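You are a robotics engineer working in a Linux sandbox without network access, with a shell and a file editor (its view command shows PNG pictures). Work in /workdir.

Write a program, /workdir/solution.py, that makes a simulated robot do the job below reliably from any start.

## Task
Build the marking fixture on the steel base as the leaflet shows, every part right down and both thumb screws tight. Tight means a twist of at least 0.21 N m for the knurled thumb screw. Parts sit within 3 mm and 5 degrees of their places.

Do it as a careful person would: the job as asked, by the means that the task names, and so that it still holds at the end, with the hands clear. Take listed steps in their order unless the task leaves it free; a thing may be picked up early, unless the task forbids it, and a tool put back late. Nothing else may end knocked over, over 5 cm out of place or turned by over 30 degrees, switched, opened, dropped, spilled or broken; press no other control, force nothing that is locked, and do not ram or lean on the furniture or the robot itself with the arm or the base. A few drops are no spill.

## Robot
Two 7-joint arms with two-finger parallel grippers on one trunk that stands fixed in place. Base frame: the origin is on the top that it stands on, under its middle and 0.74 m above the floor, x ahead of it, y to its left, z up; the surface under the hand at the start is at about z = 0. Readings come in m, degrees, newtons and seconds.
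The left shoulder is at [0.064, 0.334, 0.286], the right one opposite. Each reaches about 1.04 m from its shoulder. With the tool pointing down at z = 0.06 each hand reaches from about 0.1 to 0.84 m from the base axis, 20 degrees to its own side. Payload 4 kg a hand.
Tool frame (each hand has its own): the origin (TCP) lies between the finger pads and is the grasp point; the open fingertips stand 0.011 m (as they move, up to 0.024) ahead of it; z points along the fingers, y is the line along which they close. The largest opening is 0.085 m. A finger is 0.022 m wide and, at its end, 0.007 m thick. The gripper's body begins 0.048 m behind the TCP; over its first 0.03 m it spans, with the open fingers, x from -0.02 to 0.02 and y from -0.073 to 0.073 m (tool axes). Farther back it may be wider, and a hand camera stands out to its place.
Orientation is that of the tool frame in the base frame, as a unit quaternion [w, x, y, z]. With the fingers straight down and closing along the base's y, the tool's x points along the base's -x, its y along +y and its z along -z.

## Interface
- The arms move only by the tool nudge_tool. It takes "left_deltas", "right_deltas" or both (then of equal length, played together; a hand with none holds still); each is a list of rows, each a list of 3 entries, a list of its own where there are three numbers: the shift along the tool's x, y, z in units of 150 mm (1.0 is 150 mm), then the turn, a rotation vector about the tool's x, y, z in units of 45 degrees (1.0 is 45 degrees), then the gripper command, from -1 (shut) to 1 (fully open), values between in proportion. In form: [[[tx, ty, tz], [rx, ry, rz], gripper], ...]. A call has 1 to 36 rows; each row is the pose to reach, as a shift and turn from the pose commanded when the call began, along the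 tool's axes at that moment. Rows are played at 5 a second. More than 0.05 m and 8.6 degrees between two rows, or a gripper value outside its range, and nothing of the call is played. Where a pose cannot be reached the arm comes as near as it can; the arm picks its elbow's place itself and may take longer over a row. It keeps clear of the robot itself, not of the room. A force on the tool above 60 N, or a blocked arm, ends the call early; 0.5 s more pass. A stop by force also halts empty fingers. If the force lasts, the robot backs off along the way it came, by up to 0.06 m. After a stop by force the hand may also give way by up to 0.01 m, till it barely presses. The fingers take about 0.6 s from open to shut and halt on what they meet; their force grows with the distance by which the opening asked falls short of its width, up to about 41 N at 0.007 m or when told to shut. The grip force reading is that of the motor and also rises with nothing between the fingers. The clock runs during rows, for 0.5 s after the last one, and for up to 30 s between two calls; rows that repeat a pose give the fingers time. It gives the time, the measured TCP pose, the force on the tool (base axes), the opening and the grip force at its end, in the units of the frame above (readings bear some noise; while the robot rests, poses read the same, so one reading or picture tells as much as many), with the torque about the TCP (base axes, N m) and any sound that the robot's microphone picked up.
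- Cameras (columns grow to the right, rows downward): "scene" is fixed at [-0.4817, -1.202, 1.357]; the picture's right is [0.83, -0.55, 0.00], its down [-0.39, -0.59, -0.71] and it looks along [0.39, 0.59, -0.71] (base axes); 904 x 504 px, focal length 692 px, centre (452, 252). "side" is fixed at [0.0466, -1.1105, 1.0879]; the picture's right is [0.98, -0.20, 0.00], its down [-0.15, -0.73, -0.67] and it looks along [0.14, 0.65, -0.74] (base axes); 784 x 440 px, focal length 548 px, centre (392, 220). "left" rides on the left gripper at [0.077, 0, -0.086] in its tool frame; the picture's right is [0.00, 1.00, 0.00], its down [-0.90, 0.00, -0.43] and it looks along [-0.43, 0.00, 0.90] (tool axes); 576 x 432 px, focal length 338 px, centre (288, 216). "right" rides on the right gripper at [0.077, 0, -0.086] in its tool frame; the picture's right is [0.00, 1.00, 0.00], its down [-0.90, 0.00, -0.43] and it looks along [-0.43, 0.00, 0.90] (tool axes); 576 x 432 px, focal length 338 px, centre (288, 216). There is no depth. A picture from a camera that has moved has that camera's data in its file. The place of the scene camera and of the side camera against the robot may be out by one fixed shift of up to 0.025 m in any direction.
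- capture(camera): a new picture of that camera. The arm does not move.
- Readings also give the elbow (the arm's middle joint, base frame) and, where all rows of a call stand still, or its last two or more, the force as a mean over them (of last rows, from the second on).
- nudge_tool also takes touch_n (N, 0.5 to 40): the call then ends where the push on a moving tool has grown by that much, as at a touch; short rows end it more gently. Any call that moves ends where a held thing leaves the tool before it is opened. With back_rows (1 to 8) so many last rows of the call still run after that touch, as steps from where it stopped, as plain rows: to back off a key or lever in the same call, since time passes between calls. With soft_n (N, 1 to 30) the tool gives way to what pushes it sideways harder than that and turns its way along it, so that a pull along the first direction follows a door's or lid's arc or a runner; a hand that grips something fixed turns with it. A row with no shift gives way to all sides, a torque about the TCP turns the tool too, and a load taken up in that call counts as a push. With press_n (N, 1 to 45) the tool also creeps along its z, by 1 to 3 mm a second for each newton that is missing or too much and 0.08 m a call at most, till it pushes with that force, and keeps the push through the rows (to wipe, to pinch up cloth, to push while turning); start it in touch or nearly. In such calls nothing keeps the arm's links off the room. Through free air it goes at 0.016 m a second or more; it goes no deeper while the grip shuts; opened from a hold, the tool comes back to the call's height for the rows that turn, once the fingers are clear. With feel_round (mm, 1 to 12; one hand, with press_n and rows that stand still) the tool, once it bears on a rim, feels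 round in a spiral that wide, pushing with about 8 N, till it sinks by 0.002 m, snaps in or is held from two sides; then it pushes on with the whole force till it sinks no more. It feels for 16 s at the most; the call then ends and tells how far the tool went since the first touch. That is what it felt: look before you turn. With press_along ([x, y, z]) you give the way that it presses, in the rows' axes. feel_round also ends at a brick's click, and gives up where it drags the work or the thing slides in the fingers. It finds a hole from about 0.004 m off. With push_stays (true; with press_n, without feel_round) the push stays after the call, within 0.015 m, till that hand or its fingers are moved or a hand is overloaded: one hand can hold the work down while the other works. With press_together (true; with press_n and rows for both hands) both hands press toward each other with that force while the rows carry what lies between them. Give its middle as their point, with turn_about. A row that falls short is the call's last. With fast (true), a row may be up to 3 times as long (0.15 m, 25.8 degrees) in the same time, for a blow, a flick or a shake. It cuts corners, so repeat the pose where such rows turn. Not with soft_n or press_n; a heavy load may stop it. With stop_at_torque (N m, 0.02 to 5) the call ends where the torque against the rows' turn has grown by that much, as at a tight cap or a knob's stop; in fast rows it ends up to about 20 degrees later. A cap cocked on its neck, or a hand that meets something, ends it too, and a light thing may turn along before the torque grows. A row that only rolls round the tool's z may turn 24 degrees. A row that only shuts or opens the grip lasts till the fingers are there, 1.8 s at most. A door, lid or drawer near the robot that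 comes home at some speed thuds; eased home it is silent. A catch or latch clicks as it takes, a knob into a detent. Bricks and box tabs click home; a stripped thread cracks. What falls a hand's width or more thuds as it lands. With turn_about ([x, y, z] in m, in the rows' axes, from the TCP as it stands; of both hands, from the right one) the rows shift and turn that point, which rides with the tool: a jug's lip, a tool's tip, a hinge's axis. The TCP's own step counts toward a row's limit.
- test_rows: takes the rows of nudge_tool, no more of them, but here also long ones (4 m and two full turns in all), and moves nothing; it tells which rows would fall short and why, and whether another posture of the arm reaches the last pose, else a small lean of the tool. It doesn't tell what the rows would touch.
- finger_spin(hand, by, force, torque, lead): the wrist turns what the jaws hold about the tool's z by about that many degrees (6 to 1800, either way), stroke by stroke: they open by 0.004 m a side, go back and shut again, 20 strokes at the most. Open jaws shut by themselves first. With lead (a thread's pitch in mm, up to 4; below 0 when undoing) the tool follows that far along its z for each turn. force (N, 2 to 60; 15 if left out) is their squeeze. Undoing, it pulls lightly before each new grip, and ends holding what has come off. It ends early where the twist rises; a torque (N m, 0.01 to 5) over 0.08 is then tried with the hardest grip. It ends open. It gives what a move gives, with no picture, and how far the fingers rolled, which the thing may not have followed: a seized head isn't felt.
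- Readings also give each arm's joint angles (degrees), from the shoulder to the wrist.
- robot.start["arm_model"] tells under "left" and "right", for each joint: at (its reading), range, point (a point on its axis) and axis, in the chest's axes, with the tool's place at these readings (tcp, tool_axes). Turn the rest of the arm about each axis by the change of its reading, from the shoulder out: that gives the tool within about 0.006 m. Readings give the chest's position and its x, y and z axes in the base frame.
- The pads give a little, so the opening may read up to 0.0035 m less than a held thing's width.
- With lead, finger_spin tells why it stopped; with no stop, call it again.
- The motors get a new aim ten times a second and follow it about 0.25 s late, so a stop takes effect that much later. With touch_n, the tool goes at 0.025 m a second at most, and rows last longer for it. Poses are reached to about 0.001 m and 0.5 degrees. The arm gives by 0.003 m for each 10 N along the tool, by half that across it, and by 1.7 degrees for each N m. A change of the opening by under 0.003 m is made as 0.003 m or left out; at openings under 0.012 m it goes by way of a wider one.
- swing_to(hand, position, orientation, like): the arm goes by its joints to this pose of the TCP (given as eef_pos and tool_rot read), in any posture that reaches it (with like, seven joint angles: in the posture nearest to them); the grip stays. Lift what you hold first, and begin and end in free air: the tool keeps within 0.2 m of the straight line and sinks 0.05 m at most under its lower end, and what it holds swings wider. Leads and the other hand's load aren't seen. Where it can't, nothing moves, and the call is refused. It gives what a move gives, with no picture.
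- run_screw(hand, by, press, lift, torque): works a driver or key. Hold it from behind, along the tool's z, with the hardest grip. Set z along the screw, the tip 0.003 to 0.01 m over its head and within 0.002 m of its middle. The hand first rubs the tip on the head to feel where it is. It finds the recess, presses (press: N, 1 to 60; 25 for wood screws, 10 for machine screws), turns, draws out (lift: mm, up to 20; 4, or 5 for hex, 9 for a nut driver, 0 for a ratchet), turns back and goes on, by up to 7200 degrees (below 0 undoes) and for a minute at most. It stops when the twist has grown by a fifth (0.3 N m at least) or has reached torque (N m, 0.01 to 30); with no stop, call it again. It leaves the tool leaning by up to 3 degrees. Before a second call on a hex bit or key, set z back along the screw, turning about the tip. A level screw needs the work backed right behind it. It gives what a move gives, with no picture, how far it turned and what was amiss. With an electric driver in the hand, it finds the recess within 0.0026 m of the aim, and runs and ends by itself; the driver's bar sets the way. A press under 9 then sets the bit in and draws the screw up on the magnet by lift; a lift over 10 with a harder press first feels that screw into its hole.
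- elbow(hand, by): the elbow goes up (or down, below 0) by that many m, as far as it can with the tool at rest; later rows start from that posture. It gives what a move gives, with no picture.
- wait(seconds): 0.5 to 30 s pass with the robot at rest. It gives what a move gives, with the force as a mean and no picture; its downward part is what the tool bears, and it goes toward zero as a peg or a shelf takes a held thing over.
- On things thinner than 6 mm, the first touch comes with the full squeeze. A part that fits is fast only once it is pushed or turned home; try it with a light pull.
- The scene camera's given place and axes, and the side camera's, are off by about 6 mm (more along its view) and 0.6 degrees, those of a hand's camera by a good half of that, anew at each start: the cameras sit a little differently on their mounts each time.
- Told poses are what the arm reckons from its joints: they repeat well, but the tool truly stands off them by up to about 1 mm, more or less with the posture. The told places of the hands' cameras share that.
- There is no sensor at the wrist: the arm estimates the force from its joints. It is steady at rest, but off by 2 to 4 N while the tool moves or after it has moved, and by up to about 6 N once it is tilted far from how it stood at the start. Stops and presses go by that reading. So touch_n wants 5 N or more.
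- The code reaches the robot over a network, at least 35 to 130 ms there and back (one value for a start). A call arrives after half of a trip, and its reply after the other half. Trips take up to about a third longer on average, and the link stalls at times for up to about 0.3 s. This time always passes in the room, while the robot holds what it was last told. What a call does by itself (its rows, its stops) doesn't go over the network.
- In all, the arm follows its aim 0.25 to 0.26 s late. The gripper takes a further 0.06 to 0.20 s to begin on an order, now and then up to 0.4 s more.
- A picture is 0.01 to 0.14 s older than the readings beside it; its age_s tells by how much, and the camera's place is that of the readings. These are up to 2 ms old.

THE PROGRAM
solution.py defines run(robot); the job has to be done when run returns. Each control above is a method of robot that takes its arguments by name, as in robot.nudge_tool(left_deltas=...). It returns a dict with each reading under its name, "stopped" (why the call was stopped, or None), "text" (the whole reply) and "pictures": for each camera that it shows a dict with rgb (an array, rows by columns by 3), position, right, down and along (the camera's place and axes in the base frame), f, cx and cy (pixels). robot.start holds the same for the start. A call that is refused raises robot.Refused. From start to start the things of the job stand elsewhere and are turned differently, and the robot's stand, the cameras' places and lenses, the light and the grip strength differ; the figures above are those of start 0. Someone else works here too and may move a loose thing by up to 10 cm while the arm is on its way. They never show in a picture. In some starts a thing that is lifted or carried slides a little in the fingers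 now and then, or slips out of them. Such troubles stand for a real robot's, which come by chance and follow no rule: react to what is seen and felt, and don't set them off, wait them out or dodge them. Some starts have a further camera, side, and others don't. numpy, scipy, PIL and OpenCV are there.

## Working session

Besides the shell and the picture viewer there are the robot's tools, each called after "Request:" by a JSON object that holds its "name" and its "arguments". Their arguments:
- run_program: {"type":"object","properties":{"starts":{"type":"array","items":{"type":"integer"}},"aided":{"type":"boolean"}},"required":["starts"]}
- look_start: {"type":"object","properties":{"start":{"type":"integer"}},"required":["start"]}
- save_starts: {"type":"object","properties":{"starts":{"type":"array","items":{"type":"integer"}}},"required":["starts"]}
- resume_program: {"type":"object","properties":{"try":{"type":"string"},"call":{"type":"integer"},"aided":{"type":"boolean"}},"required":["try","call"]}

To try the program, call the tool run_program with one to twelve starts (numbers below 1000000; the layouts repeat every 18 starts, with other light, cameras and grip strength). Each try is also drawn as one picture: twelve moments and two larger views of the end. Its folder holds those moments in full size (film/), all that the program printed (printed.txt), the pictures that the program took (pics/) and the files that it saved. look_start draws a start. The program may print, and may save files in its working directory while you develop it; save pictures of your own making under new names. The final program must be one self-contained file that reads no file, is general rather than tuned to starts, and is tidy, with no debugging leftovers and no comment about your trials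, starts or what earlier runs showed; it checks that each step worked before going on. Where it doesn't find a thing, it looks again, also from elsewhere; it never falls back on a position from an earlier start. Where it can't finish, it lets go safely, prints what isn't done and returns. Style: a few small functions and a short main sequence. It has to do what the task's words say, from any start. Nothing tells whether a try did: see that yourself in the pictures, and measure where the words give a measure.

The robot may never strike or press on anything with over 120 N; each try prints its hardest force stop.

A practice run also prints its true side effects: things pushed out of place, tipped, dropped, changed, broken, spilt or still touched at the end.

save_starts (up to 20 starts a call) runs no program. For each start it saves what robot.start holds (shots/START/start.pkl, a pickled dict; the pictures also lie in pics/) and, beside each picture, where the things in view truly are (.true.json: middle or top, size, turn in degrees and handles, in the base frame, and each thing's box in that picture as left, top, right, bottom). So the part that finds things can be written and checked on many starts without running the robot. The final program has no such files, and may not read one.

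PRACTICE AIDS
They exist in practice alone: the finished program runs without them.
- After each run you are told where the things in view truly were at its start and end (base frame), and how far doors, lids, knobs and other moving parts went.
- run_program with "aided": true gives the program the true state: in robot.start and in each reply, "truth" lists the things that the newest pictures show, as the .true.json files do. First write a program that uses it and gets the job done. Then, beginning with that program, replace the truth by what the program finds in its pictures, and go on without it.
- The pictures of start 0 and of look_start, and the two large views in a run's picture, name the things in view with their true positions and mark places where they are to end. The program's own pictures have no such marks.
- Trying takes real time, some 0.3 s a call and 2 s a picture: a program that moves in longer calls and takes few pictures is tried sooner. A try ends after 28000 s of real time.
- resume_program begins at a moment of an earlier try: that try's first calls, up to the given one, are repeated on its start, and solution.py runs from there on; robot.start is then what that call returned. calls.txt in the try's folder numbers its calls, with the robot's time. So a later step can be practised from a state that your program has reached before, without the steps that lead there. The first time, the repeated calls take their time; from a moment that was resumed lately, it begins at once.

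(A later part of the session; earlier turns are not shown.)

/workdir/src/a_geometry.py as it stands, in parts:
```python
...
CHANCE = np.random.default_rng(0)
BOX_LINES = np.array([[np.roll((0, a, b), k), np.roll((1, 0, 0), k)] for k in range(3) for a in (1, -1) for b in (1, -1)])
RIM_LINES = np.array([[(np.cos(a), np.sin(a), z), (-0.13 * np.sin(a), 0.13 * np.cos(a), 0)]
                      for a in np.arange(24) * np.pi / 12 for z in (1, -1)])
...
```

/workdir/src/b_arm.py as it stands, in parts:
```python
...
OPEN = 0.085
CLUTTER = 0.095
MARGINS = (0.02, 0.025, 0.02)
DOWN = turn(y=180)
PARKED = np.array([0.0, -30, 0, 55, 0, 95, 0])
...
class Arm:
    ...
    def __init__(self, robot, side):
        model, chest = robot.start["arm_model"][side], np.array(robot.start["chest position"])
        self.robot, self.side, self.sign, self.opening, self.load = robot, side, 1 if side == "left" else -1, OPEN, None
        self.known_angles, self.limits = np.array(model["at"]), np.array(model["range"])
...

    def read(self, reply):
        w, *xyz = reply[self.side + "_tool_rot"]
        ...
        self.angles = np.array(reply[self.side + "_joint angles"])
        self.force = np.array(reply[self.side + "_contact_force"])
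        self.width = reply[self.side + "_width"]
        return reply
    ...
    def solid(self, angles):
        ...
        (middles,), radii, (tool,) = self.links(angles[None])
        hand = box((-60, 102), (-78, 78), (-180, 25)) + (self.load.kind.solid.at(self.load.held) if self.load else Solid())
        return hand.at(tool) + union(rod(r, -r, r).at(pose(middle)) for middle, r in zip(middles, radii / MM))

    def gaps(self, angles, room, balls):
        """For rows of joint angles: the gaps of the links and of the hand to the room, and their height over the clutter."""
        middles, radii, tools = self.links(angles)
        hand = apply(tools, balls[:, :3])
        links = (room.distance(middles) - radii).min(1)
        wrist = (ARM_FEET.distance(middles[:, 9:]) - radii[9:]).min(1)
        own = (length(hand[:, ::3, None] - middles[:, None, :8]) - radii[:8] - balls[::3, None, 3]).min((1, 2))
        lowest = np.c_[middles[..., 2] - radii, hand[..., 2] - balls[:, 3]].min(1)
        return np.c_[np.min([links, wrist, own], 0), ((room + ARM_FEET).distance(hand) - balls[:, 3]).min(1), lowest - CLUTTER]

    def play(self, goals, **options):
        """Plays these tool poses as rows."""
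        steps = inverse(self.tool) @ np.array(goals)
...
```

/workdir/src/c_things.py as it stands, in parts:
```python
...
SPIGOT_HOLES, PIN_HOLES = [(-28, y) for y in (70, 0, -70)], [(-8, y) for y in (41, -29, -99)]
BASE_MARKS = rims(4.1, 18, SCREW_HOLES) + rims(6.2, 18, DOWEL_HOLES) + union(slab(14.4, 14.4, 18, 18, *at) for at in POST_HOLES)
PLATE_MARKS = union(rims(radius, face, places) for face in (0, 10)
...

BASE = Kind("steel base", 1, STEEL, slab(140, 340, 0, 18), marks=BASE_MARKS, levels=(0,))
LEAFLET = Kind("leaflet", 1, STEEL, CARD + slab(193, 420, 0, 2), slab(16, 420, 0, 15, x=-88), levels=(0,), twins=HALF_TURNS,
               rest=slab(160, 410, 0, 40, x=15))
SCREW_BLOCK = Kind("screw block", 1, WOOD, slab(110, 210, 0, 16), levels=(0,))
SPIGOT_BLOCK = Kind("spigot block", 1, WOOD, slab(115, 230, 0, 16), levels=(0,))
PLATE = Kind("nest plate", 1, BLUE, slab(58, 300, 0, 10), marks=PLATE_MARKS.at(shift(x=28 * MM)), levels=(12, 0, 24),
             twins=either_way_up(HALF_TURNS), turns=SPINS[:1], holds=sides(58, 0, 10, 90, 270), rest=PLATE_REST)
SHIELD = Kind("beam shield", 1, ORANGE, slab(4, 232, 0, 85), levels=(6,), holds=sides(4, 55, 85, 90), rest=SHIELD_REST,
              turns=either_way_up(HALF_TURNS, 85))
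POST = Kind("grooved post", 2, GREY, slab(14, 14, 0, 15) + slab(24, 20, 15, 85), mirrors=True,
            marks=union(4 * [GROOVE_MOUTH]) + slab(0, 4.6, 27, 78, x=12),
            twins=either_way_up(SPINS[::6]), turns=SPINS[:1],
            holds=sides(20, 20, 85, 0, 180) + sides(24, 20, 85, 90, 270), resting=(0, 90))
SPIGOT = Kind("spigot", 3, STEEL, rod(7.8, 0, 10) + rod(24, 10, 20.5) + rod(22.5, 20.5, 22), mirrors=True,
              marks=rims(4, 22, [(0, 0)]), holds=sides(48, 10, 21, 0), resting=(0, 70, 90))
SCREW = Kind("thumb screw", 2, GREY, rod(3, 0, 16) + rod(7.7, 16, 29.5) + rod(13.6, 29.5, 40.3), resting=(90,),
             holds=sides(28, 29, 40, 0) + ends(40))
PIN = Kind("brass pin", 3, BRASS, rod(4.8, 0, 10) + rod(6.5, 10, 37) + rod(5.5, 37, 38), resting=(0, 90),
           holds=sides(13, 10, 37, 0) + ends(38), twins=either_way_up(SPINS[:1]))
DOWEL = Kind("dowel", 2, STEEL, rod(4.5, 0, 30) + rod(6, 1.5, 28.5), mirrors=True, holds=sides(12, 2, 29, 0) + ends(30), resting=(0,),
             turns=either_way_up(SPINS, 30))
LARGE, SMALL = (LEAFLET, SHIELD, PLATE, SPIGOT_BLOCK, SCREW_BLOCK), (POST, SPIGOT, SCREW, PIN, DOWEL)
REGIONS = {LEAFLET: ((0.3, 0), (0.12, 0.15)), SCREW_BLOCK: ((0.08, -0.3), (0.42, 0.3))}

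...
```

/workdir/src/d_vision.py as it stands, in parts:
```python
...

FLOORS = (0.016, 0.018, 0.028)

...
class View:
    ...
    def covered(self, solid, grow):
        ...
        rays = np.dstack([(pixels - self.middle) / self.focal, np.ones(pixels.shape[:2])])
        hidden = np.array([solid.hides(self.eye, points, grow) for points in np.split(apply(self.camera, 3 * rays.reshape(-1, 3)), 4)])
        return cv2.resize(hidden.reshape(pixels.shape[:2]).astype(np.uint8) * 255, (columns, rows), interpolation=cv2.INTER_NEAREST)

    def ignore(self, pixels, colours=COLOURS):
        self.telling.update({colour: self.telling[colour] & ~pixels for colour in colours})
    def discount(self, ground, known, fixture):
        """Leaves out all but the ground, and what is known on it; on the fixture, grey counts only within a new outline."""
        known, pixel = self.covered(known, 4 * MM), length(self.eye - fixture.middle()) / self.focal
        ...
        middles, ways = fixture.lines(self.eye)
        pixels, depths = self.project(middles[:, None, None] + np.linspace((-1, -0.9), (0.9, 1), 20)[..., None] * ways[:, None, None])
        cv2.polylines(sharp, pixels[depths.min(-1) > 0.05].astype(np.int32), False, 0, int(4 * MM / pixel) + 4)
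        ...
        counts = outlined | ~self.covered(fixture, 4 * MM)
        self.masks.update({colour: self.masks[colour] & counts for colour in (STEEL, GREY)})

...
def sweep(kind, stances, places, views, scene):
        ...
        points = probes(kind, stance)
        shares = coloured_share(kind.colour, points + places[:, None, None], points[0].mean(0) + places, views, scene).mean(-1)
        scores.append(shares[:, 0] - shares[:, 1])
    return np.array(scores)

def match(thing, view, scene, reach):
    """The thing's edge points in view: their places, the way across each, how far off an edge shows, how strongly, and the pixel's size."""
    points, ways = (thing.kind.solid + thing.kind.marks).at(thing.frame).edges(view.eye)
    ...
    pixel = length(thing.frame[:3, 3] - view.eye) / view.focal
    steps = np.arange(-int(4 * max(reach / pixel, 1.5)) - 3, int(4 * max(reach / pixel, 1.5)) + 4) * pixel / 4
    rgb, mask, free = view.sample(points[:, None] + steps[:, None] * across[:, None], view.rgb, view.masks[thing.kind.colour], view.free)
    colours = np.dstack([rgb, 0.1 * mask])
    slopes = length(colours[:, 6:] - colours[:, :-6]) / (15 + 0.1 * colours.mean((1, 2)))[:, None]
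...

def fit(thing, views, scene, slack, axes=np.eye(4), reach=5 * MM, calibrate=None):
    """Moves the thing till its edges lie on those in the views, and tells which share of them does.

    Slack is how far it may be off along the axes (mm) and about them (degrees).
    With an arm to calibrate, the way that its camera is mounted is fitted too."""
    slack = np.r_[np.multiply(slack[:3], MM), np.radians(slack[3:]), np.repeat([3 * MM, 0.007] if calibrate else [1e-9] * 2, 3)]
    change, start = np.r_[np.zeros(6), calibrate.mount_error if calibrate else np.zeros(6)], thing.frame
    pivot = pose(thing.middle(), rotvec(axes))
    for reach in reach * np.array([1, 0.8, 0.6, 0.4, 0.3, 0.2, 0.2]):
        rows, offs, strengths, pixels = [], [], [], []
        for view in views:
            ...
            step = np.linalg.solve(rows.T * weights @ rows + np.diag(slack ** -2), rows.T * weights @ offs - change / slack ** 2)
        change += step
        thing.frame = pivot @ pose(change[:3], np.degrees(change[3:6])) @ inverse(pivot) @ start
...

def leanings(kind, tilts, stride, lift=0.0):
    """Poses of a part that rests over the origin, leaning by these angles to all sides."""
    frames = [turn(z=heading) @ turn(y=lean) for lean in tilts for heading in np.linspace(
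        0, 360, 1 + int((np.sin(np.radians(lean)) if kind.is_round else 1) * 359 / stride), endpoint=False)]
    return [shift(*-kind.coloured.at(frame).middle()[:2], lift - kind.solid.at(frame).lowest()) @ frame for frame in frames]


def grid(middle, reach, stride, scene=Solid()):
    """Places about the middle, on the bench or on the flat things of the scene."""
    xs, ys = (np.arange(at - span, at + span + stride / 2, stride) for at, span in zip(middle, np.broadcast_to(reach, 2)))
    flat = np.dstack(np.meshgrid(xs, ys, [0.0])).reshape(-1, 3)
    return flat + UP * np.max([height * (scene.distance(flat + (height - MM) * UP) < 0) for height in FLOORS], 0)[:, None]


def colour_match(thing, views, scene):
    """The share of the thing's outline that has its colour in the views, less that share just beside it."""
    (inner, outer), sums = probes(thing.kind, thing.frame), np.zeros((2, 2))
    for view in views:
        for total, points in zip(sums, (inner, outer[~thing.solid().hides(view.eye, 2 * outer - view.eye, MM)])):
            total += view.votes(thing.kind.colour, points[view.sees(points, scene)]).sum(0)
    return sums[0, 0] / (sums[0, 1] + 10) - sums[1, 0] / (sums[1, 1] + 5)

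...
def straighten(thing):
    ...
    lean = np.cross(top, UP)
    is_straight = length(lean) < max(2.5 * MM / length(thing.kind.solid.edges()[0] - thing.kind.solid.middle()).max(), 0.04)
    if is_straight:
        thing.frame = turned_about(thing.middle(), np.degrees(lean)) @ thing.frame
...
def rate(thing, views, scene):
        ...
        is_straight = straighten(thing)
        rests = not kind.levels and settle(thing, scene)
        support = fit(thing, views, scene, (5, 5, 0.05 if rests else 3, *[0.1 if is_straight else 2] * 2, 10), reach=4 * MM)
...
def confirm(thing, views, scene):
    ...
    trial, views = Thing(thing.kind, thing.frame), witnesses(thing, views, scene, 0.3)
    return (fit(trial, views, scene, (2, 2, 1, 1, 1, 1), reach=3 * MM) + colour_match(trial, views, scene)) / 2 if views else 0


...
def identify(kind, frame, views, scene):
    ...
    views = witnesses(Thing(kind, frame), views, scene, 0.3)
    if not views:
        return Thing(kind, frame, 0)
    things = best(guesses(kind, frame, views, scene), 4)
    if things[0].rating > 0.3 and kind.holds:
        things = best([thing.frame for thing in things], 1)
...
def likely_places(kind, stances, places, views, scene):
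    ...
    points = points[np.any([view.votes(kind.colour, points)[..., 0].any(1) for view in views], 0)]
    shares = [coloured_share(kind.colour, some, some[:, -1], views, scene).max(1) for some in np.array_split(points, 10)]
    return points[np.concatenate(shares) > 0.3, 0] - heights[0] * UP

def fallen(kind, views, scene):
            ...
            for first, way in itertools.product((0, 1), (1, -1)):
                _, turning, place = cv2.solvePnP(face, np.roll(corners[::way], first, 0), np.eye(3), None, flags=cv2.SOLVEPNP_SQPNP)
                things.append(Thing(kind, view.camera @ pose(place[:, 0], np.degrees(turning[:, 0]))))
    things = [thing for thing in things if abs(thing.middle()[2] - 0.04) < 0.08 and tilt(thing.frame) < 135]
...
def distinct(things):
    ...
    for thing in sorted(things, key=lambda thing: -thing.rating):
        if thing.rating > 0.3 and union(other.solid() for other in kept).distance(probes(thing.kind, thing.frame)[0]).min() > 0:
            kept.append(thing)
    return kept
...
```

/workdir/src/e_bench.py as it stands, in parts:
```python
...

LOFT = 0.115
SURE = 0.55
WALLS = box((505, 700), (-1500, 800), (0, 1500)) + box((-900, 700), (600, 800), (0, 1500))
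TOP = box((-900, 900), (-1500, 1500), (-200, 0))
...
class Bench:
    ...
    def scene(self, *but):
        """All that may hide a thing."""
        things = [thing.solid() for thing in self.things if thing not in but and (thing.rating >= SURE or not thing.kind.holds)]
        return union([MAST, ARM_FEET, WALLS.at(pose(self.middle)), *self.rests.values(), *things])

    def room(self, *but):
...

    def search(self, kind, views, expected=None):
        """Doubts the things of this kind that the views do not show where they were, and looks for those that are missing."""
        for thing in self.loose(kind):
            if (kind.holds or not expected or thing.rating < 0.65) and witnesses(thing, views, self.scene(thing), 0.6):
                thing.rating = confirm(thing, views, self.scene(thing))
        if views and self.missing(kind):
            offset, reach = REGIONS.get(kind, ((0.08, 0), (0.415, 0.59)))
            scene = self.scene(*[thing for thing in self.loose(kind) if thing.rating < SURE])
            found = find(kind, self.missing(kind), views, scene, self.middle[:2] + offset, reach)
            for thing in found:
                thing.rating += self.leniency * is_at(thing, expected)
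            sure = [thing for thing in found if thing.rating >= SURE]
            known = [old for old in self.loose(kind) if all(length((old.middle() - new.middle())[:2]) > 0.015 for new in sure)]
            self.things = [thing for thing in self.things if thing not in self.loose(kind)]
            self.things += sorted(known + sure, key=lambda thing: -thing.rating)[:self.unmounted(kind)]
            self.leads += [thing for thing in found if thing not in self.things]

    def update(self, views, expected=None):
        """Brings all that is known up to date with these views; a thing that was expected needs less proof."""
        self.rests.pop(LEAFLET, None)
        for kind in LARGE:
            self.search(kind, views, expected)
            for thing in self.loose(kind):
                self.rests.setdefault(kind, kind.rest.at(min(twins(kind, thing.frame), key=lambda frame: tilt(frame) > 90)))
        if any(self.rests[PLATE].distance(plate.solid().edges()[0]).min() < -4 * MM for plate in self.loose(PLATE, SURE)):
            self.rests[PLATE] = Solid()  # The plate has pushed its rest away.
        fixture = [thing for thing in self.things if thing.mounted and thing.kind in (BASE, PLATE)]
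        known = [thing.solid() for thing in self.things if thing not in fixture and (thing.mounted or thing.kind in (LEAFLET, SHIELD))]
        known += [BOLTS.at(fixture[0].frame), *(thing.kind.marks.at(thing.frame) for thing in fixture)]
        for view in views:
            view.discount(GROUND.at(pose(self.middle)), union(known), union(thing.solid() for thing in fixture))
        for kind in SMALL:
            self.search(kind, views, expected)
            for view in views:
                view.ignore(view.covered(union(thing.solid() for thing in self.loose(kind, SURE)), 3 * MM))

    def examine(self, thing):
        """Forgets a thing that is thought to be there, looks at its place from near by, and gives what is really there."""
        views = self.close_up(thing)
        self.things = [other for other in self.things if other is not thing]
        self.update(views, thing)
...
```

```bash
cd /workdir && cp -r src old/src_0715 && python - <<'EOF'
from ed import *
# ---- geometry
sub(A,"BOX_LINES = np.array([[np.roll((0, a, b), k), np.roll((1, 0, 0), k)] for k in range(3) for a in (1, -1) for b in (1, -1)])",
"""BOX_LINES = np.array([[np.roll((0, a, b), k), np.roll((1, 0, 0), k)]
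                      for k in range(3) for a in (1, -1) for b in (1, -1)])""")
# ---- arm
sub(B,"CLUTTER = 0.095\nMARGINS = (0.02, 0.025, 0.02)\n","""CLUTTER = 0.095                # nothing loose on the bench stands higher
MARGINS = (0.02, 0.025, 0.02)  # the room that a way should leave: see Arm.gaps
""")
between(B,"        self.robot, self.side, self.sign,","    def read(","""        self.robot, self.side, self.sign = robot, side, 1 if side == "left" else -1
        self.known_angles, self.limits = np.array(model["at"]), np.array(model["range"])
        self.pivots, self.axes = np.array(model["point"]) + chest, unit(np.array(model["axis"]))
        self.known_tool = pose(model["tcp"] + chest, rotvec(np.array(model["tool_axes"]).T))
        self.opening, self.load, self.dead_ends = OPEN, None, np.zeros((0, 7))
        self.mount_error, self.bench_tint = np.zeros(6), np.array([-0.265, -0.16, 4.9])
        self.read(robot.start)

""")
sub(B,"        self.force = np.array(reply[self.side + \"_contact_force\"])\n","        self.force = np.array(reply[self.side + \"_contact_force\"])  # DEV\n")
sub(B,"""        hand = box((-60, 102), (-78, 78), (-180, 25)) + (self.load.kind.solid.at(self.load.held) if self.load else Solid())
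        return hand.at(tool) + union(rod(r, -r, r).at(pose(middle)) for middle, r in zip(middles, radii / MM))
""","""        load = self.load.kind.solid.at(self.load.held) if self.load else Solid()
        links = union(rod(r, -r, r).at(pose(middle)) for middle, r in zip(middles, radii / MM))
        return (box((-60, 102), (-78, 78), (-180, 25)) + load).at(tool) + links
""")
between(B,"    def gaps(self","    def play(",'''    def gaps(self, angles, room, balls):
        """For rows of joint angles: the gap of the links, that of the hand, and their height over the clutter."""
        middles, radii, tools = self.links(angles)
        spots = apply(tools, balls[:, :3])
        links = (room.distance(middles) - radii).min(1)
        wrist = (ARM_FEET.distance(middles[:, 9:]) - radii[9:]).min(1)
        own = (length(spots[:, ::3, None] - middles[:, None, :8]) - radii[:8] - balls[::3, None, 3]).min((1, 2))
        hand = ((room + ARM_FEET).distance(spots) - balls[:, 3]).min(1)
        lowest = np.c_[middles[..., 2] - radii, spots[..., 2] - balls[:, 3]].min(1)
        return np.c_[np.min([links, wrist, own], 0), hand, lowest - CLUTTER]

''')
# ---- things
sub(C,"BASE_MARKS = rims(4.1, 18, SCREW_HOLES) + rims(6.2, 18, DOWEL_HOLES) + union(slab(14.4, 14.4, 18, 18, *at) for at in POST_HOLES)",
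"""BASE_MARKS = (rims(4.1, 18, SCREW_HOLES) + rims(6.2, 18, DOWEL_HOLES)
              + union(slab(14.4, 14.4, 18, 18, *at) for at in POST_HOLES))""")
between(C,'BASE = Kind(','LARGE, SMALL','''BASE = Kind("steel base", 1, STEEL, slab(140, 340, 0, 18), marks=BASE_MARKS, levels=(0,))
LEAFLET = Kind("leaflet", 1, STEEL, CARD + slab(193, 420, 0, 2), coloured=slab(16, 420, 0, 15, x=-88),
               levels=(0,), twins=HALF_TURNS, rest=slab(160, 410, 0, 40, x=15))
SCREW_BLOCK = Kind("screw block", 1, WOOD, slab(110, 210, 0, 16), levels=(0,))
SPIGOT_BLOCK = Kind("spigot block", 1, WOOD, slab(115, 230, 0, 16), levels=(0,))
PLATE = Kind("nest plate", 1, BLUE, slab(58, 300, 0, 10), marks=PLATE_MARKS.at(shift(x=28 * MM)),
             levels=(12, 0, 24), twins=either_way_up(HALF_TURNS), turns=SPINS[:1],
             holds=sides(58, 0, 10, 90, 270), rest=PLATE_REST)
SHIELD = Kind("beam shield", 1, ORANGE, slab(4, 232, 0, 85), levels=(6,), turns=either_way_up(HALF_TURNS, 85),
              holds=sides(4, 55, 85, 90), rest=SHIELD_REST)
POST = Kind("grooved post", 2, GREY, slab(14, 14, 0, 15) + slab(24, 20, 15, 85), mirrors=True,
            marks=union(4 * [GROOVE_MOUTH]) + slab(0, 4.6, 27, 78, x=12),
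            twins=either_way_up(SPINS[::6]), turns=SPINS[:1],
            holds=sides(20, 20, 85, 0, 180) + sides(24, 20, 85, 90, 270), resting=(0, 90))
SPIGOT = Kind("spigot", 3, STEEL, rod(7.8, 0, 10) + rod(24, 10, 20.5) + rod(22.5, 20.5, 22), mirrors=True,
              marks=rims(4, 22, [(0, 0)]), holds=sides(48, 10, 21, 0), resting=(0, 70, 90))
SCREW = Kind("thumb screw", 2, GREY, rod(3, 0, 16) + rod(7.7, 16, 29.5) + rod(13.6, 29.5, 40.3),
             holds=sides(28, 29, 40, 0) + ends(40), resting=(90,))
PIN = Kind("brass pin", 3, BRASS, rod(4.8, 0, 10) + rod(6.5, 10, 37) + rod(5.5, 37, 38),
           twins=either_way_up(SPINS[:1]), holds=sides(13, 10, 37, 0) + ends(38), resting=(0, 90))
DOWEL = Kind("dowel", 2, STEEL, rod(4.5, 0, 30) + rod(6, 1.5, 28.5), mirrors=True,
             turns=either_way_up(SPINS, 30), holds=sides(12, 2, 29, 0) + ends(30), resting=(0,))
''')
sub(C,"REGIONS = {LEAFLET: ((0.3, 0), (0.12, 0.15)), SCREW_BLOCK: ((0.08, -0.3), (0.42, 0.3))}",
"""
# Where things are looked for: the middle of that region as seen from the base, and how far it reaches.
WHOLE_BENCH = ((0.08, 0), (0.415, 0.59))
REGIONS = {LEAFLET: ((0.3, 0), (0.12, 0.15)), SCREW_BLOCK: ((0.08, -0.3), (0.42, 0.3))}""")
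# ---- vision
between(D,"        hidden = np.array([solid.hides","    def ignore(","""        points = apply(self.camera, 3 * rays.reshape(-1, 3))
        hidden = np.array([solid.hides(self.eye, some, grow) for some in np.split(points, 4)], np.uint8)
        return cv2.resize(255 * hidden.reshape(pixels.shape[:2]), (columns, rows), interpolation=cv2.INTER_NEAREST)

""")
sub(D,'"""Leaves out all but the ground, and what is known on it; on the fixture, grey counts only within a new outline."""',
'"""Leaves out what is known or off the ground; on the fixture, grey counts only within a new outline."""')
between(D,"        pixels, depths = self.project(middles[:, None, None]","        self.masks.update(","""        dashes = np.linspace((-1, -0.9), (0.9, 1), 20)[..., None] * ways[:, None, None]
        pixels, depths = self.project(middles[:, None, None] + dashes)
        cv2.polylines(sharp, pixels[depths.min(-1) > 0.05].astype(np.int32), False, 0, int(4 * MM / pixel) + 4)
        sharp = cv2.morphologyEx(sharp, cv2.MORPH_OPEN, np.ones((2, 2)))
        counts = cv2.morphologyEx(sharp, cv2.MORPH_CLOSE, disc(0.04 / pixel)) | ~self.covered(fixture, 4 * MM)
""")
between(D,"        shares = coloured_share(kind.colour, points + places","    return np.array(scores)","""        middles = points[0].mean(0) + places
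        inside, around = coloured_share(kind.colour, points + places[:, None, None], middles, views, scene).mean(-1).T
        scores.append(inside - around)
""")
sub(D,'''"""The thing's edge points in view: their places, the way across each, how far off an edge shows, how strongly, and the pixel's size."""''',
'''"""Looks for edges in the view within reach of the thing's own.

    Gives the points in view, the way across each, how far off an edge shows, how strongly, and a pixel's size."""''')
between(D,"    steps = np.arange(-int(4","    colours = np.dstack","""    count = int(4 * max(reach / pixel, 1.5)) + 3
    steps = np.arange(-count, count + 1) * pixel / 4
    samples = points[:, None] + steps[:, None] * across[:, None]
    rgb, mask, free = view.sample(samples, view.rgb, view.masks[thing.kind.colour], view.free)
""")
between(D,"    slack = np.r_[np.multiply","    pivot = pose(thing.middle()","""    mount_slack = np.repeat((3 * MM, 0.007) if calibrate else (1e-9, 1e-9), 3)
    stiffness = np.r_[np.multiply(slack[:3], MM), np.radians(slack[3:]), mount_slack] ** -2
    change, start = np.r_[np.zeros(6), calibrate.mount_error if calibrate else np.zeros(6)], thing.frame
""")
between(D,"        rows, offs, strengths, pixels = [], [], [], []","        change += step","""        matches = []
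        for view in views:
            points, across, off, strength, pixel = match(thing, view, scene, reach)
            slopes = np.hstack([motion(points, across, pivot), -motion(points, across, view.told)])
            matches.append((slopes / pixel, off / pixel, strength, np.full(len(off), pixel)))
        rows, offs, strengths, pixels = (np.concatenate(each) for each in zip(*matches))
        step, spread = np.zeros(12), np.maximum(0.4 * reach / pixels, 0.5)
        for _ in range(6):
            weighted = rows.T * strengths / (spread ** 2 + (rows @ step - offs) ** 2) / 4
            step = np.linalg.solve(weighted @ rows + np.diag(stiffness), weighted @ offs - stiffness * change)
""")
sub(D,"def fit(thing, views, scene, slack, axes=np.eye(4), reach=5 * MM, calibrate=None):","def fit(thing, views, scene, slack, reach=5 * MM, calibrate=None):")
sub(D,"pivot = pose(thing.middle(), rotvec(axes))","pivot = pose(thing.middle())")
sub(D,"Slack is how far it may be off along the axes (mm) and about them (degrees).","Slack is how far it may be off along x, y and z (mm) and about them (degrees).")
between(D,"def leanings(","def colour_match(",'''def leanings(kind, tilts, stride, lift=0.0):
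    """Poses of a part that rests over the origin, leaning by these angles to all sides."""
    poses = []
    for lean in tilts:
        count = 1 + int((np.sin(np.radians(lean)) if kind.is_round else 1) * 359 / stride)
        for heading in np.arange(count) * 360 / count:
            frame = turn(z=heading) @ turn(y=lean)
            poses.append(shift(*-kind.coloured.at(frame).middle()[:2], lift - kind.solid.at(frame).lowest()) @ frame)
    return poses


def grid(middle, reach, stride, scene=Solid()):
    """Places about the middle, on the bench or on the flat things of the scene."""
    lows, highs = middle[:2] - np.array(reach), middle[:2] + np.array(reach) + stride / 2
    xs, ys = (np.arange(low, high, stride) for low, high in zip(lows, highs))
    flat = np.dstack(np.meshgrid(xs, ys, [0.0])).reshape(-1, 3)
    heights = np.max([height * (scene.distance(flat + (height - MM) * UP) < 0) for height in FLOORS], 0)
    return flat + heights[:, None] * UP


''')
sub(D,"    is_straight = length(lean) < max(2.5 * MM / length(thing.kind.solid.edges()[0] - thing.kind.solid.middle()).max(), 0.04)\n",
"""    radius = length(thing.kind.solid.edges()[0] - thing.kind.solid.middle()).max()
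    is_straight = length(lean) < max(2.5 * MM / radius, 0.04)
""")
between(D,"        rests = not kind.levels and settle","    core = ","""        sink = 0.05 if not kind.levels and settle(thing, scene) else 3
        lean = 0.1 if is_straight else 2
        support = fit(thing, views, scene, (5, 5, sink, lean, lean, 10), reach=4 * MM)
""")
sub(D,"    return (fit(trial, views, scene, (2, 2, 1, 1, 1, 1), reach=3 * MM) + colour_match(trial, views, scene)) / 2 if views else 0\n",
"""    if not views:
        return 0
    return (fit(trial, views, scene, (2, 2, 1, 1, 1, 1), reach=3 * MM) + colour_match(trial, views, scene)) / 2
""")
sub(D,"""    shares = [coloured_share(kind.colour, some, some[:, -1], views, scene).max(1) for some in np.array_split(points, 10)]
    return points[np.concatenate(shares) > 0.3, 0]""","""    shares = [coloured_share(kind.colour, some, some[:, -1], views, scene) for some in np.array_split(points, 10)]
    return points[np.concatenate(shares).max(1) > 0.3, 0]""")
sub(D,"""                _, turning, place = cv2.solvePnP(face, np.roll(corners[::way], first, 0), np.eye(3), None, flags=cv2.SOLVEPNP_SQPNP)
""","""                ordered = np.roll(corners[::way], first, 0)
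                _, turning, place = cv2.solvePnP(face, ordered, np.eye(3), None, flags=cv2.SOLVEPNP_SQPNP)
""")
sub(D,"""        if thing.rating > 0.3 and union(other.solid() for other in kept).distance(probes(thing.kind, thing.frame)[0]).min() > 0:
""","""        surer = union(other.solid() for other in kept)
        if thing.rating > 0.3 and surer.distance(probes(thing.kind, thing.frame)[0]).min() > 0:
""")
sub(D,"FLOORS = (0.016, 0.018, 0.028)","FLOORS = (0.016, 0.018, 0.028)  # the tops of the blocks, of the base and of the plate on it")
# ---- bench
sub(E_,"LOFT = 0.115\nSURE = 0.55\n","SURE = 0.55  # the rating from which a thing is taken to be there\n")
sub(F,"SPARE, BACK = 0.012, 0.07\nPITCHES = (0, 5, 10, 15, 22, 30, 45, 60, 75, 90, 120, 135, 150, 180)\nDEPTHS = (-5, -3, -1.3, 1, 4, 6.5, 9, 14)\n",
"""SPARE = 0.012  # how much wider than a part the fingers open
BACK = 0.07    # how far before a part the hand halts
LOFT = 0.115   # how high the hand and its load travel at least
PITCHES = (0, 5, 10, 15, 22, 30, 45, 60, 75, 90, 120, 135, 150, 180)  # the hand's lean against the part's axis
DEPTHS = (-5, -3, -1.3, 1, 4, 6.5, 9, 14)                             # how far the fingertips reach past it (mm)
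""")
sub(E_,"""        things = [thing.solid() for thing in self.things if thing not in but and (thing.rating >= SURE or not thing.kind.holds)]
        return union([MAST, ARM_FEET, WALLS.at(pose(self.middle)), *self.rests.values(), *things])
""","""        sure = [thing for thing in self.things if thing.rating >= SURE or not thing.kind.holds]
        things = [thing.solid() for thing in sure if thing not in but]
        return union([MAST, ARM_FEET, WALLS.at(pose(self.middle)), *self.rests.values(), *things])
""")
between(E_,"    def search(self","    def examine(",'''    def search(self, kind, views, expected=None):
        """Doubts the things of this kind that the views do not show where they were, and looks for missing ones."""
        for thing in self.loose(kind):
            if (kind.holds or not expected or thing.rating < 0.65) and witnesses(thing, views, self.scene(thing), 0.6):
                thing.rating = confirm(thing, views, self.scene(thing))
        if views and self.missing(kind):
            offset, reach = REGIONS.get(kind, WHOLE_BENCH)
            scene = self.scene(*[thing for thing in self.loose(kind) if thing.rating < SURE])
            found = find(kind, self.missing(kind), views, scene, self.middle[:2] + offset, reach)
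            for thing in found:
                thing.rating += self.leniency * is_at(thing, expected)
            sure = [thing for thing in found if thing.rating >= SURE]
            known = [old for old in self.loose(kind)
                     if all(length((old.middle() - new.middle())[:2]) > 0.015 for new in sure)]
            self.things = [thing for thing in self.things if thing not in self.loose(kind)]
            self.things += sorted(known + sure, key=lambda thing: -thing.rating)[:self.unmounted(kind)]
            self.leads += [thing for thing in found if thing not in self.things]

    def search_large(self, views, expected):
        """Finds the large things, and takes their rests to be where they are first seen."""
        self.rests.pop(LEAFLET, None)
        for kind in LARGE:
            self.search(kind, views, expected)
            for thing in self.loose(kind):
                upright = min(twins(kind, thing.frame), key=lambda frame: tilt(frame) > 90)
                self.rests.setdefault(kind, kind.rest.at(upright))
        for plate in self.loose(PLATE, SURE):
            if self.rests[PLATE].distance(plate.solid().edges()[0]).min() < -4 * MM:
                self.rests[PLATE] = Solid()  # The plate has pushed its rest away.

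    def update(self, views, expected=None):
        """Brings all that is known up to date with these views; a thing that was expected needs less proof."""
        self.search_large(views, expected)
        fixture = [thing for thing in self.things if thing.mounted and thing.kind in (BASE, PLATE)]
        others = [thing for thing in self.things if thing.mounted or thing.kind in (LEAFLET, SHIELD)]
        known = [thing.solid() for thing in others if thing not in fixture]
        known += [BOLTS.at(fixture[0].frame), *(thing.kind.marks.at(thing.frame) for thing in fixture)]
        for view in views:
            view.discount(GROUND.at(pose(self.middle)), union(known), union(thing.solid() for thing in fixture))
        for kind in SMALL:
            self.search(kind, views, expected)
            for view in views:
                view.ignore(view.covered(union(thing.solid() for thing in self.loose(kind, SURE)), 3 * MM))

''')
sub(E_,'"""Forgets a thing that is thought to be there, looks at its place from near by, and gives what is really there."""','"""Forgets the thing, looks at its place from near by, and gives what is really there."""')
sub(E_,'''lies on the base comes first."""
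''','''lies on the base comes first."""
        def order(part):
            return self.things[0].solid().distance(part.middle()) > 0.04, part.middle()[1]

''')
sub(E_,"key=lambda part: (self.things[0].solid().distance(part.middle()) > 0.04, part.middle()[1]))","key=order)")
sub(E_,"        views = [view for first in range(0, 24, 6) for view in self.look(arm, self.middle, 0.3, 20, 1, slice(first, first + 3))]\n",
"""        quarters = [slice(first, first + 3) for first in range(0, 24, 6)]
        views = [view for rolls in quarters for view in self.look(arm, self.middle, 0.3, 20, 1, rolls)]
""")
sub(E_,"self.scene(), (0.28, 0), (0.2, 0.3))","self.scene(), np.array([0.28, 0]), (0.2, 0.3))")
# ---- grips
sub(F,"    return np.where((gaps > 1.2 * MM) & (leans < 80), leans / 200 + (leans / 100) ** 2 + crowding(gaps, 4 * MM) / 2, np.inf)\n",
"""    costs = leans / 200 + (leans / 100) ** 2 + crowding(gaps, 4 * MM) / 2
    return np.where((gaps > 1.2 * MM) & (leans < 80), costs, np.inf)
""")
between(F,"        coming = [shift(z=up)","    return np.where(gaps > 2","""        stages = ((0.008, 0), (0.025, 0), (0.045, 0), (BACK, 0), (BACK, 0.03))
        coming = np.array([shift(z=up) @ tools[fits] @ shift(z=-back) for back, up in stages])
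        going = np.array([shift(z=up) @ tools[fits] for up in (0.008, 0.03, 0.06, 0.1)])
        gaps[fits] = np.minimum(clearance(wide, coming, room).min(0), clearance(shut, going, room).min(0))
""")
sub(F,"""    link_gap, hand_gap, _ = np.min([arm.gaps(posture, room + TOP, wide[wide[:, 3] > 0.015]) for posture in postures], 0).T
""","""    body = wide[wide[:, 3] > 0.015]
    link_gap, hand_gap, _ = np.min([arm.gaps(posture, room + TOP, body) for posture in postures], 0).T
""")
sub(F,"""    costs[(np.minimum(link_gap, hand_gap) < 0.012) | (slack < 3) | ~np.all([reached for _, reached in ends], 0)] = np.inf
""","""    is_reached = np.all([reached for _, reached in ends], 0)
    costs[(np.minimum(link_gap, hand_gap) < 0.012) | (slack < 3) | ~is_reached] = np.inf
""")
sub(F,'"""The best way to take the part from one of these poses to one of those, if there is one that costs less than the limit."""','"""The best way to take the part from one of these poses to one of those, if one costs less than the limit."""')
between(F,"    merits = np.minimum(space","def choose_move(","""    merits = (np.minimum(space, 0.12) - 0.5 * np.maximum(abs(reach - 0.42) - 0.1, 0)
              - 0.05 * length(places - part.middle()))
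    as_it_lies = shift(*-part.middle()[:2], -part.solid().lowest()) @ part.frame
    stances = [leanings(part.kind, [lean], 45) for lean in part.kind.resting] + [np.array(SPINS[::3]) @ as_it_lies]
    return [pose(places[merits.argmax()]) @ np.array(poses) for poses in stances]


""")
sub(F,"""                    aside = plan_move(bench, part, [part.frame], goals, least - more) if worst + more < least else Move()
                    if aside.arm:
""","""                    if worst + more < least and (aside := plan_move(bench, part, [part.frame], goals, least - more)).arm:
""")
sub(F,"    is_clear = route(move.arm, move.pick.loaded, move.place.loaded, bench.airspace(move.arm, PARKED), move.grip.balls()) is not None\n",
"""    room = bench.airspace(move.arm, PARKED)
    is_clear = route(move.arm, move.pick.loaded, move.place.loaded, room, move.grip.balls()) is not None
""")
sub(F,"""    costs = hand_costs(grip, frames, room) + hand_costs(grip, pose(out) @ frames, room) + 30 * length(frames[:, :3, 3] - top)
    return either_arm(bench, grip, frames, costs, room), out""","""    costs = hand_costs(grip, frames, room) + hand_costs(grip, pose(out) @ frames, room)
    return either_arm(bench, grip, frames, costs + 30 * length(frames[:, :3, 3] - top), room), out""")
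between(F,"def double_grips(","def spinning_move(",'''def double_grips(kind, sign):
    """Grips for a giving and a taking hand at once, the part's poses between the two, and the cost.

    Sign is the giver's side."""
    if kind is SHIELD:
        for side, aside, beyond in itertools.product((1, -1), (0.035, 0.01, 0.06, -0.015), (8, 3, 0.6)):
            across = pose((-beyond * MM, -side * aside, OPEN / 2), (0, -90, 0)) @ turn(z=-90 * side)
            above = shift(y=side * (0.07 - aside), z=0.06) @ DOWN @ turn(z=90 * side)
            meeting = pose((0.3, 0, 0.3), (45 * sign, 0, 0)) @ turn(z=90 * sign)
            cost = 10 * abs(aside - 0.03) - beyond / 10
            yield tips_grip(kind, OPEN, across), tips_grip(kind, 4 * MM, above), meeting, cost
    if kind is PLATE:
        for aside, first, second, roll in itertools.product((0.015, -0.015), (90, 270), (90, 270), (0, 90, 180, 270)):
            below = shift(y=aside, z=7.5 * MM) @ turn(z=first)
            above = shift(y=-aside, z=2.5 * MM) @ DOWN @ turn(z=second)
            meeting = pose((0.42, 0, 0.42), (90 * sign, 0, 0)) @ turn(z=roll)
            yield tips_grip(kind, 0.058, below), tips_grip(kind, 0.058, above), meeting, 0


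def passing_moves(bench, part, seat):
    """For a flat part with its wrong side up: how one hand lifts it and the other takes it on to its seat; or None."""
    def way(arm, grip, frame):
        frames = likenesses(part.kind, frame)
        return access(arm, grip, frames, hand_costs(grip, frames, room), room)

    room, pairs = bench.room(part), []
    for giver, taker in itertools.permutations(bench.arms):
        for first, second, meeting, cost in double_grips(part.kind, giver.sign):
            meeting = shift(y=bench.middle[1] / 2) @ meeting[None]
            give, take = (access(*hand, meeting, np.zeros(1), room) for hand in ((giver, first), (taker, second)))
            ways = [way(giver, first, part.frame), give, take, way(taker, second, seat)]
            if all(ways):
                cost += sum(each.cost for each in ways)
                pairs.append((Move(cost, giver, first, *ways[:2]), Move(cost, taker, second, *ways[2:])))
    return min(pairs, key=lambda pair: pair[0].cost, default=None)


''')
sub(F,'''"""How to hold the screw for spinning: from straight above or, beside an arm's foot, leaning a little away from that."""''','''"""How to hold the screw for spinning: from straight above or, beside an arm's foot, leaning away from that."""''')
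# ---- skills
sub(G,"""    for way, goal, put in ((move.place, bench.as_reckoned(arm, move.place.frame), put), (move.pick, part.frame, set_down)):
""","""    place = bench.as_reckoned(arm, move.place.frame)
    for way, goal, put in ((move.place, place, put), (move.pick, part.frame, set_down)):
""")
between(G,"def spin(","def tighten(",'''def spin(bench, screw, move, torque):
    """Spins the screw down, and tells whether the twist rose to this torque."""
    arm = move.arm
    reach_for(bench, screw, arm, move.grip, move.pick)
    try:
        edge_in(arm, move.grip.tool(screw.frame))
        for _ in range(3):
            reply = arm.call(bench.robot.finger_spin, hand=arm.side, by=1000, force=15, torque=torque, lead=1.0)
            print("  spun", move.arm.side, (move.arm.tool[:3, 3] / MM).round(1), [l for l in reply["text"].split("\\n") if "rolled" in l or "stop" in l or "strokes" in l])  # DEV
            if reply["stopped"]:
                return "rose to the torque" in reply["stopped"]
        return False
    finally:
        withdraw(arm, move.grip)


''')
EOF
awk 'length>120 {print FILENAME":"FNR": "length": "$0}' src/[a-g]_*.py | grep -v "# DEV"; grep -n "axes=\|fit(" src/[a-g]_*.py | cut -c1-150; grep -h spun runs/046_start11[3-6]/trace.txt | cut -c1-260 | head -12
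```

```text
src/f_grips.py:180: 121:                     if worst + more < least and (aside := plan_move(bench, part, [part.frame], goals, least - more)).arm:
src/d_vision.py:156:def fit(thing, views, scene, slack, reach=5 * MM, calibrate=None):
src/d_vision.py:241:        support = fit(thing, views, scene, (30, 30, 3, 0.1, 0.1, 10), reach=3 * MM + kind.size / 12)
src/d_vision.py:243:        fit(thing, views, scene, (5, 5, 3, 10, 10, 10))
src/d_vision.py:247:        support = fit(thing, views, scene, (5, 5, sink, lean, lean, 10), reach=4 * MM)
src/d_vision.py:271:    return (fit(trial, views, scene, (2, 2, 1, 1, 1, 1), reach=3 * MM) + colour_match(trial, views, scene)) / 2
src/d_vision.py:333:        fit(thing, views, scene, (15, 15, 15, 10, 10, 10), reach=0.015)
src/e_bench.py:195:            support = fit(seen, views, self.scene(base), (20, 20, 0.2, 0.1, 0.1, 5), reach=reach, calibrate=arm)
src/g_skills.py:63:    support = fit(seen, [bench.view(arm)], bench.scene(part), (3, 3, 0.5, 0.5, 0.5, 2))
src/g_skills.py:164:        share = fit(seen, views, scene, (1.5, 1.5, 4, lean, lean, 1), reach=4 * MM)
  spun left [263.9 129.5  64.6] ['fingers rolled: 920.0', 'strokes: 6']
  spun left [264.5 130.   61. ] ['fingers rolled: 810.0', 'strokes: 7', 'stopped: the twist at the wrist rose to the torque asked for']
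  spun right [ 264.  -139.6   65.6] ['fingers rolled: 900.0', 'strokes: 6']
  spun right [ 264.2 -139.8   63. ] ['fingers rolled: 800.0', 'strokes: 7', 'stopped: the twist at the wrist rose to the torque asked for']
  spun left [264.1  79.4  66.3] ['fingers rolled: 920.0', 'strokes: 6']
  spun left [264.3  79.6  64.5] ['fingers rolled: 784.0', 'strokes: 7', 'stopped: the twist at the wrist rose to the torque asked for']
  spun left [ 264.1 -190.5   66.8] ['fingers rolled: 1000.0', 'strokes: 6']
  spun left [ 263.9 -190.    64.4] ['fingers rolled: 722.0', 'strokes: 6', 'stopped: the twist at the wrist rose to the torque asked for']
  spun right [263.5 -20.2  66.3] ['fingers rolled: 910.0', 'strokes: 6']
  spun right [264.1 -20.2  63.9] ['fingers rolled: 796.0', 'strokes: 7', 'stopped: the twist at the wrist rose to the torque asked for']
  spun left [ 264.3 -289.6   65.6] ['fingers rolled: 1000.0', 'strokes: 6']
  spun left [ 265.4 -289.8   62.9] ['fingers rolled: 682.0', 'strokes: 6', 'stopped: the twist at the wrist rose to the torque asked for']
```

```bash
cd /workdir && python - <<'EOF'
from ed import *
between(F,"def choose_move(","def can_carry(",'''def choose_move(bench, part, seat):
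    """The move that takes the part to its seat or, where that is awkward, to a handier pose first; and which it is.

    A chain of moves counts as much as its worst move, and a little more for each further one."""
    best = direct = plan_move(bench, part, [part.frame], [seat])
    if direct.cost <= 2.4 or part.kind not in SMALL:
        return direct, True
    least, worst, further, handy = direct.cost + (direct.grip.cost if direct.arm else 0), 0, 1, []
    for poses in free_poses(bench, part):
        onward = plan_move(bench, part, poses, handy or [seat], least - further)
        if onward.arm:
            worst = max(worst, onward.cost)
            for goals, more in (([onward.pick.frame], further), (poses, further + 1)):
                if worst + more < least and (aside := plan_move(bench, part, [part.frame], goals, least - more)).arm:
                    best, least = aside, max(aside.cost, worst) + more
            further, handy = further + 1, [*handy, *poses]
    return best, best is direct


''')
EOF
cat mkr.py x10.py; grep -n "STEP thumb\|STEP spigot (-28, 70" runs/046_start11[3-7]/trace.txt; for s in 113 114 115 116 117 118 120 121 122 124; do python - <<EOF
import re
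t=open('runs/046_start$s/calls.txt').read()
print($s, t.count('\n'))
EOF
done; head -30 runs/046_start113/calls.txt
```

```text
"""mkr.py RUN VIEW snippet.py : dev solution with the bench's state at that view embedded; snippet defines go(bench)"""
import sys,pickle,glob,base64,subprocess
d=glob.glob(f'runs/{sys.argv[1]}*')[0]; l=pickle.load(open(d+'/log.pkl','rb')); i=int(sys.argv[2]); i%=len(l)
st=l[0].get('start') or pickle.load(open(f"data/survey{int(d.split('start')[1])%18}.pkl",'rb'))['start']
last={s:[x for x in l[:i+1] if x['side']==s][-1] for s in('left','right')}
state=dict(model=st['arm_model'],chest=st['chest position'],things=l[i]['things'],rests=l[i]['rests'],mount={s:x['mount'] for s,x in last.items()},base={s:x['base'] for s,x in last.items()})
subprocess.run('./mk.sh')
open('solution.py','a').write(f'''
import base64
_S=pickle.loads(base64.b64decode({base64.b64encode(pickle.dumps(state))!r}))
def _run(robot):
    robot.start.update(robot.wait(seconds=0.5)); robot.start['arm_model']=_S['model']; robot.start['chest position']=_S['chest']
    K={{k.name:k for k in (BASE,)+LARGE+SMALL}}
    b=Bench(robot); b.things=[Thing(K[n],f,r,m) for n,f,r,m in _S['things']]; b.middle=b.things[0].middle()*(1,1,0)
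    b.rests={{K[k]:Solid(f,h,np.zeros(len(f),bool)) for k,(f,h) in _S['rests'].items()}}
    for a in b.arms: a.mount_error=_S['mount'][a.side]; b.bases[a]=_S['base'][a.side]; a.opening=a.width
    go(b)
'''+open(sys.argv[3]).read())
def go(b):
    global _LIMIT; _LIMIT=b.robot.start['time_s']+1200
    b.loose(PLATE)[0].rating=0
    p=b.locate(PLATE,0); seat=STEPS[2].seat(b.things[0].frame)
    if tilt(p.frame)<90:
        p.frame=twins(PLATE,p.frame)[3]
        arm=advance(b,p,seat,0.015); print('wrong way seated?',is_seated(b,arm,p,seat))
    mount(b,STEPS[2])
runs/046_start113/trace.txt:28:STEP thumb screw (-28, 135) [t488 v40 cpu69]
runs/046_start113/trace.txt:41:STEP thumb screw (-28, -135) [t766 v49 cpu74]
runs/046_start113/trace.txt:54:STEP spigot (-28, 70) [t1022 v58 cpu80]
runs/046_start114/trace.txt:39:STEP thumb screw (-28, 135) [t556 v47 cpu109]
runs/046_start114/trace.txt:62:STEP thumb screw (-28, -135) [t915 v63 cpu124]
runs/046_start114/trace.txt:79:STEP spigot (-28, 70) [t1236 v76 cpu134]
runs/046_start115/trace.txt:29:STEP thumb screw (-28, 135) [t482 v40 cpu74]
runs/046_start115/trace.txt:42:STEP thumb screw (-28, -135) [t747 v49 cpu80]
runs/046_start115/trace.txt:55:STEP spigot (-28, 70) [t1010 v58 cpu87]
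runs/046_start116/trace.txt:43:STEP thumb screw (-28, 135) [t616 v51 cpu87]
runs/046_start116/trace.txt:56:STEP thumb screw (-28, -135) [t898 v60 cpu93]
runs/046_start116/trace.txt:69:STEP spigot (-28, 70) [t1178 v69 cpu100]
runs/046_start117/trace.txt:38:STEP thumb screw (-28, 135) [t553 v47 cpu90]
runs/046_start117/trace.txt:52:STEP thumb screw (-28, -135) [t827 v56 cpu96]
runs/046_start117/trace.txt:65:STEP spigot (-28, 70) [t1075 v65 cpu102]
113 715
114 746
115 786
116 805
117 808
118 1042
120 1119
121 1016
122 1402
124 1073
1 1.2 s nudge_tool
2 2.4 s nudge_tool
3 10.4 s swing_to
4 13.4 s swing_to
5 14.5 s wait
6 14.6 s capture
7 16.9 s swing_to
8 18.1 s wait
9 18.2 s capture
10 24.6 s swing_to
11 25.8 s wait
12 25.9 s capture
13 28.4 s swing_to
14 32.0 s swing_to
15 33.1 s wait
16 33.2 s capture
17 41.7 s swing_to
18 48.2 s swing_to
19 49.4 s wait
20 49.5 s capture
21 53.3 s swing_to
22 59.1 s swing_to
23 60.2 s wait
24 60.3 s capture
25 62.4 s swing_to
26 63.5 s wait
27 63.6 s capture
28 67.8 s swing_to
29 69.0 s swing_to
30 70.1 s wait
```

```bash
cd /workdir && awk '$2>1010 && $2<1030' runs/046_start113/calls.txt; cat > x11.py <<'EOF'
def go(b):
    for screw in [t for t in b.things if t.kind is SCREW]:
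        up=Thing(SCREW,screw.frame); b.things.remove(screw); b.things.append(up); up.mounted=True
        m=spinning_move(b,up); arm=m.arm; reach_for(b,up,arm,m.grip,m.pick); edge_in(arm,m.grip.tool(up.frame))
        def rd():
            r=arm.read(b.robot.wait(seconds=0.6)); c=b.robot.capture(camera=arm.side)
            y=min([y for y in c['truth'] if y['name'].startswith('knurled')],key=lambda y:length(y['centre']-up.middle()))
            return r[arm.side+'_torque'][2],y['yaw'],r[arm.side+'_finger_force']
        out=[rd()]; arm.grip(0); out.append(rd()); t0=arm.tool
        for a in (2,4,6,9,12,16,20,26):
            arm.line(t0@turn(z=a)); out.append((a,*rd()))
        builtins.print(arm.side,out); withdraw(arm,m.grip)
EOF
python mkr.py 046_start113 58 x11.py
```

```text
278 1010.6 s swing_to
279 1011.7 s wait
280 1011.8 s capture
281 1020.5 s swing_to
282 1021.7 s wait
283 1021.8 s capture
1787 solution.py
```

Request:
{"name": "resume_program", "arguments": {"try": "046_start113", "call": 283, "aided": true}}

```text
start 113: the program ran to its end; ended at 1115 s after 79 calls; force stops 0; side effects: none; picture: runs/047_start113/film.png
truly, at the start (base frame, m): blue nest plate middle [0.382, 0.222, 0.017], turned -1.0 degrees; dowel pin middle [0.536, -0.257, 0.015], turned 16.0 degrees; grooved post middle [0.457, -0.33, 0.046], turned -90.0 degrees; dowel pin middle [0.151, -0.286, 0.015], turned -106.0 degrees; grooved post middle [0.457, -0.39, 0.046], turned 90.0 degrees; round spigot middle [0.12, 0.225, 0.011], turned 28.0 degrees; brass stop pin middle [0.445, 0.127, 0.019], turned 104.0 degrees; round spigot middle [0.577, 0.299, 0.011], turned -90.0 degrees; brass stop pin middle [0.337, 0.287, 0.019], turned -79.0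 degrees; round spigot middle [0.173, 0.359, 0.011], turned 139.0 degrees; brass stop pin middle [0.481, 0.13, 0.019], turned 69.0 degrees; orange beam shield middle [0.362, -0.215, 0.049], turned -72.0 degrees; knurled thumb screw middle [0.598, -0.343, 0.014], turned 64.0 degrees; knurled thumb screw middle [0.338, -0.503, 0.014], turned 91.0 degrees; plate rest middle [0.382, 0.222, 0.006], turned -91.0 degrees; shield rest middle [0.362, -0.215, 0.01], turned -72.0 degrees
truly, at the end (base frame, m): blue nest plate middle [0.264, -0.005, 0.023], turned -90.0 degrees; dowel pin middle [0.25, -0.113, 0.018], turned 11.0 degrees; grooved post middle [0.457, -0.33, 0.046], turned -90.0 degrees; dowel pin middle [0.25, 0.103, 0.018], turned -107.0 degrees; grooved post middle [0.457, -0.39, 0.046], turned 90.0 degrees; round spigot middle [0.12, 0.225, 0.011], turned 28.0 degrees; brass stop pin middle [0.445, 0.127, 0.019], turned 104.0 degrees; round spigot middle [0.577, 0.299, 0.011], turned -90.0 degrees; brass stop pin middle [0.337, 0.287, 0.019], turned -79.0 degrees; round spigot middle [0.173, 0.359, 0.011], turned 139.0 degrees; brass stop pin middle [0.481, 0.13, 0.019], turned 69.0 degrees; orange beam shield middle [0.362, -0.215, 0.049], turned -72.0 degrees; knurled thumb screw middle [0.264, -0.14, 0.032], turned 108.0 degrees; knurled thumb screw middle [0.264, 0.13, 0.032], turned 33.0 degrees; shield rest middle [0.362, -0.215, 0.01], turned -72.0 degrees; screw block middle [0.377, -0.36, 0.008], turned -90.0 degrees
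left [(0.2, 35.0, 0.0), (0.08, 35.0, 39.4), (2, 0.26, 35.0, 39.7), (4, 0.31, 35.0, 39.8), (6, 0.05, 35.0, 39.7), (9, 0.33, 35.0, 39.7), (12, 0.43, 35.0, 40.1), (16, 0.29, 34.0, 39.7), (20, 0.32, 33.0, 39.9), (26, 0.33, 33.0, 39.5)]
right [(-0.17, 111.0, 0.0), (0.0, 111.0, 39.9), (2, 0.18, 110.0, 39.3), (4, 0.15, 109.0, 40.2), (6, 0.04, 109.0, 39.9), (9, 0.16, 109.0, 39.7), (12, 0.11, 108.0, 40.2), (16, 0.22, 108.0, 39.6), (20, 0.15, 108.0, 39.7), (26, -0.02, 108.0, 39.8)]
END [t1115 v2 cpu2] [] []
```

```bash
cd /workdir && cat > x11.py <<'EOF'
def go(b):
    for screw in [t for t in b.things if t.kind is SCREW]:
        up=Thing(SCREW,screw.frame); b.things.remove(screw); b.things.append(up); up.mounted=True
        m=spinning_move(b,up); arm=m.arm; reach_for(b,up,arm,m.grip,m.pick); edge_in(arm,m.grip.tool(up.frame))
        def yaw():
            c=b.robot.capture(camera=arm.side)
            return min([y for y in c['truth'] if y['name'].startswith('knurled')],key=lambda y:length(y['centre']-up.middle()))['yaw']
        def sp(**k):
            r=arm.call(b.robot.finger_spin,hand=arm.side,**k); t=[l.split(': ')[1][:60] for l in r['text'].split('\n') if l.startswith(('fingers rolled','stopped','heard'))]
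            builtins.print(arm.side,k.get('torque'),k['by'],yaw(),t)
        builtins.print(yaw()); sp(by=-90,force=60)
        for tq in (0.05,0.1,0.15,0.2,0.25,0.3,0.3,0.35,0.4,0.5): sp(by=200,force=15,torque=tq,lead=1.0)
        withdraw(arm,m.grip)
EOF
python mkr.py 046_start113 58 x11.py
```

```text
1787 solution.py
```

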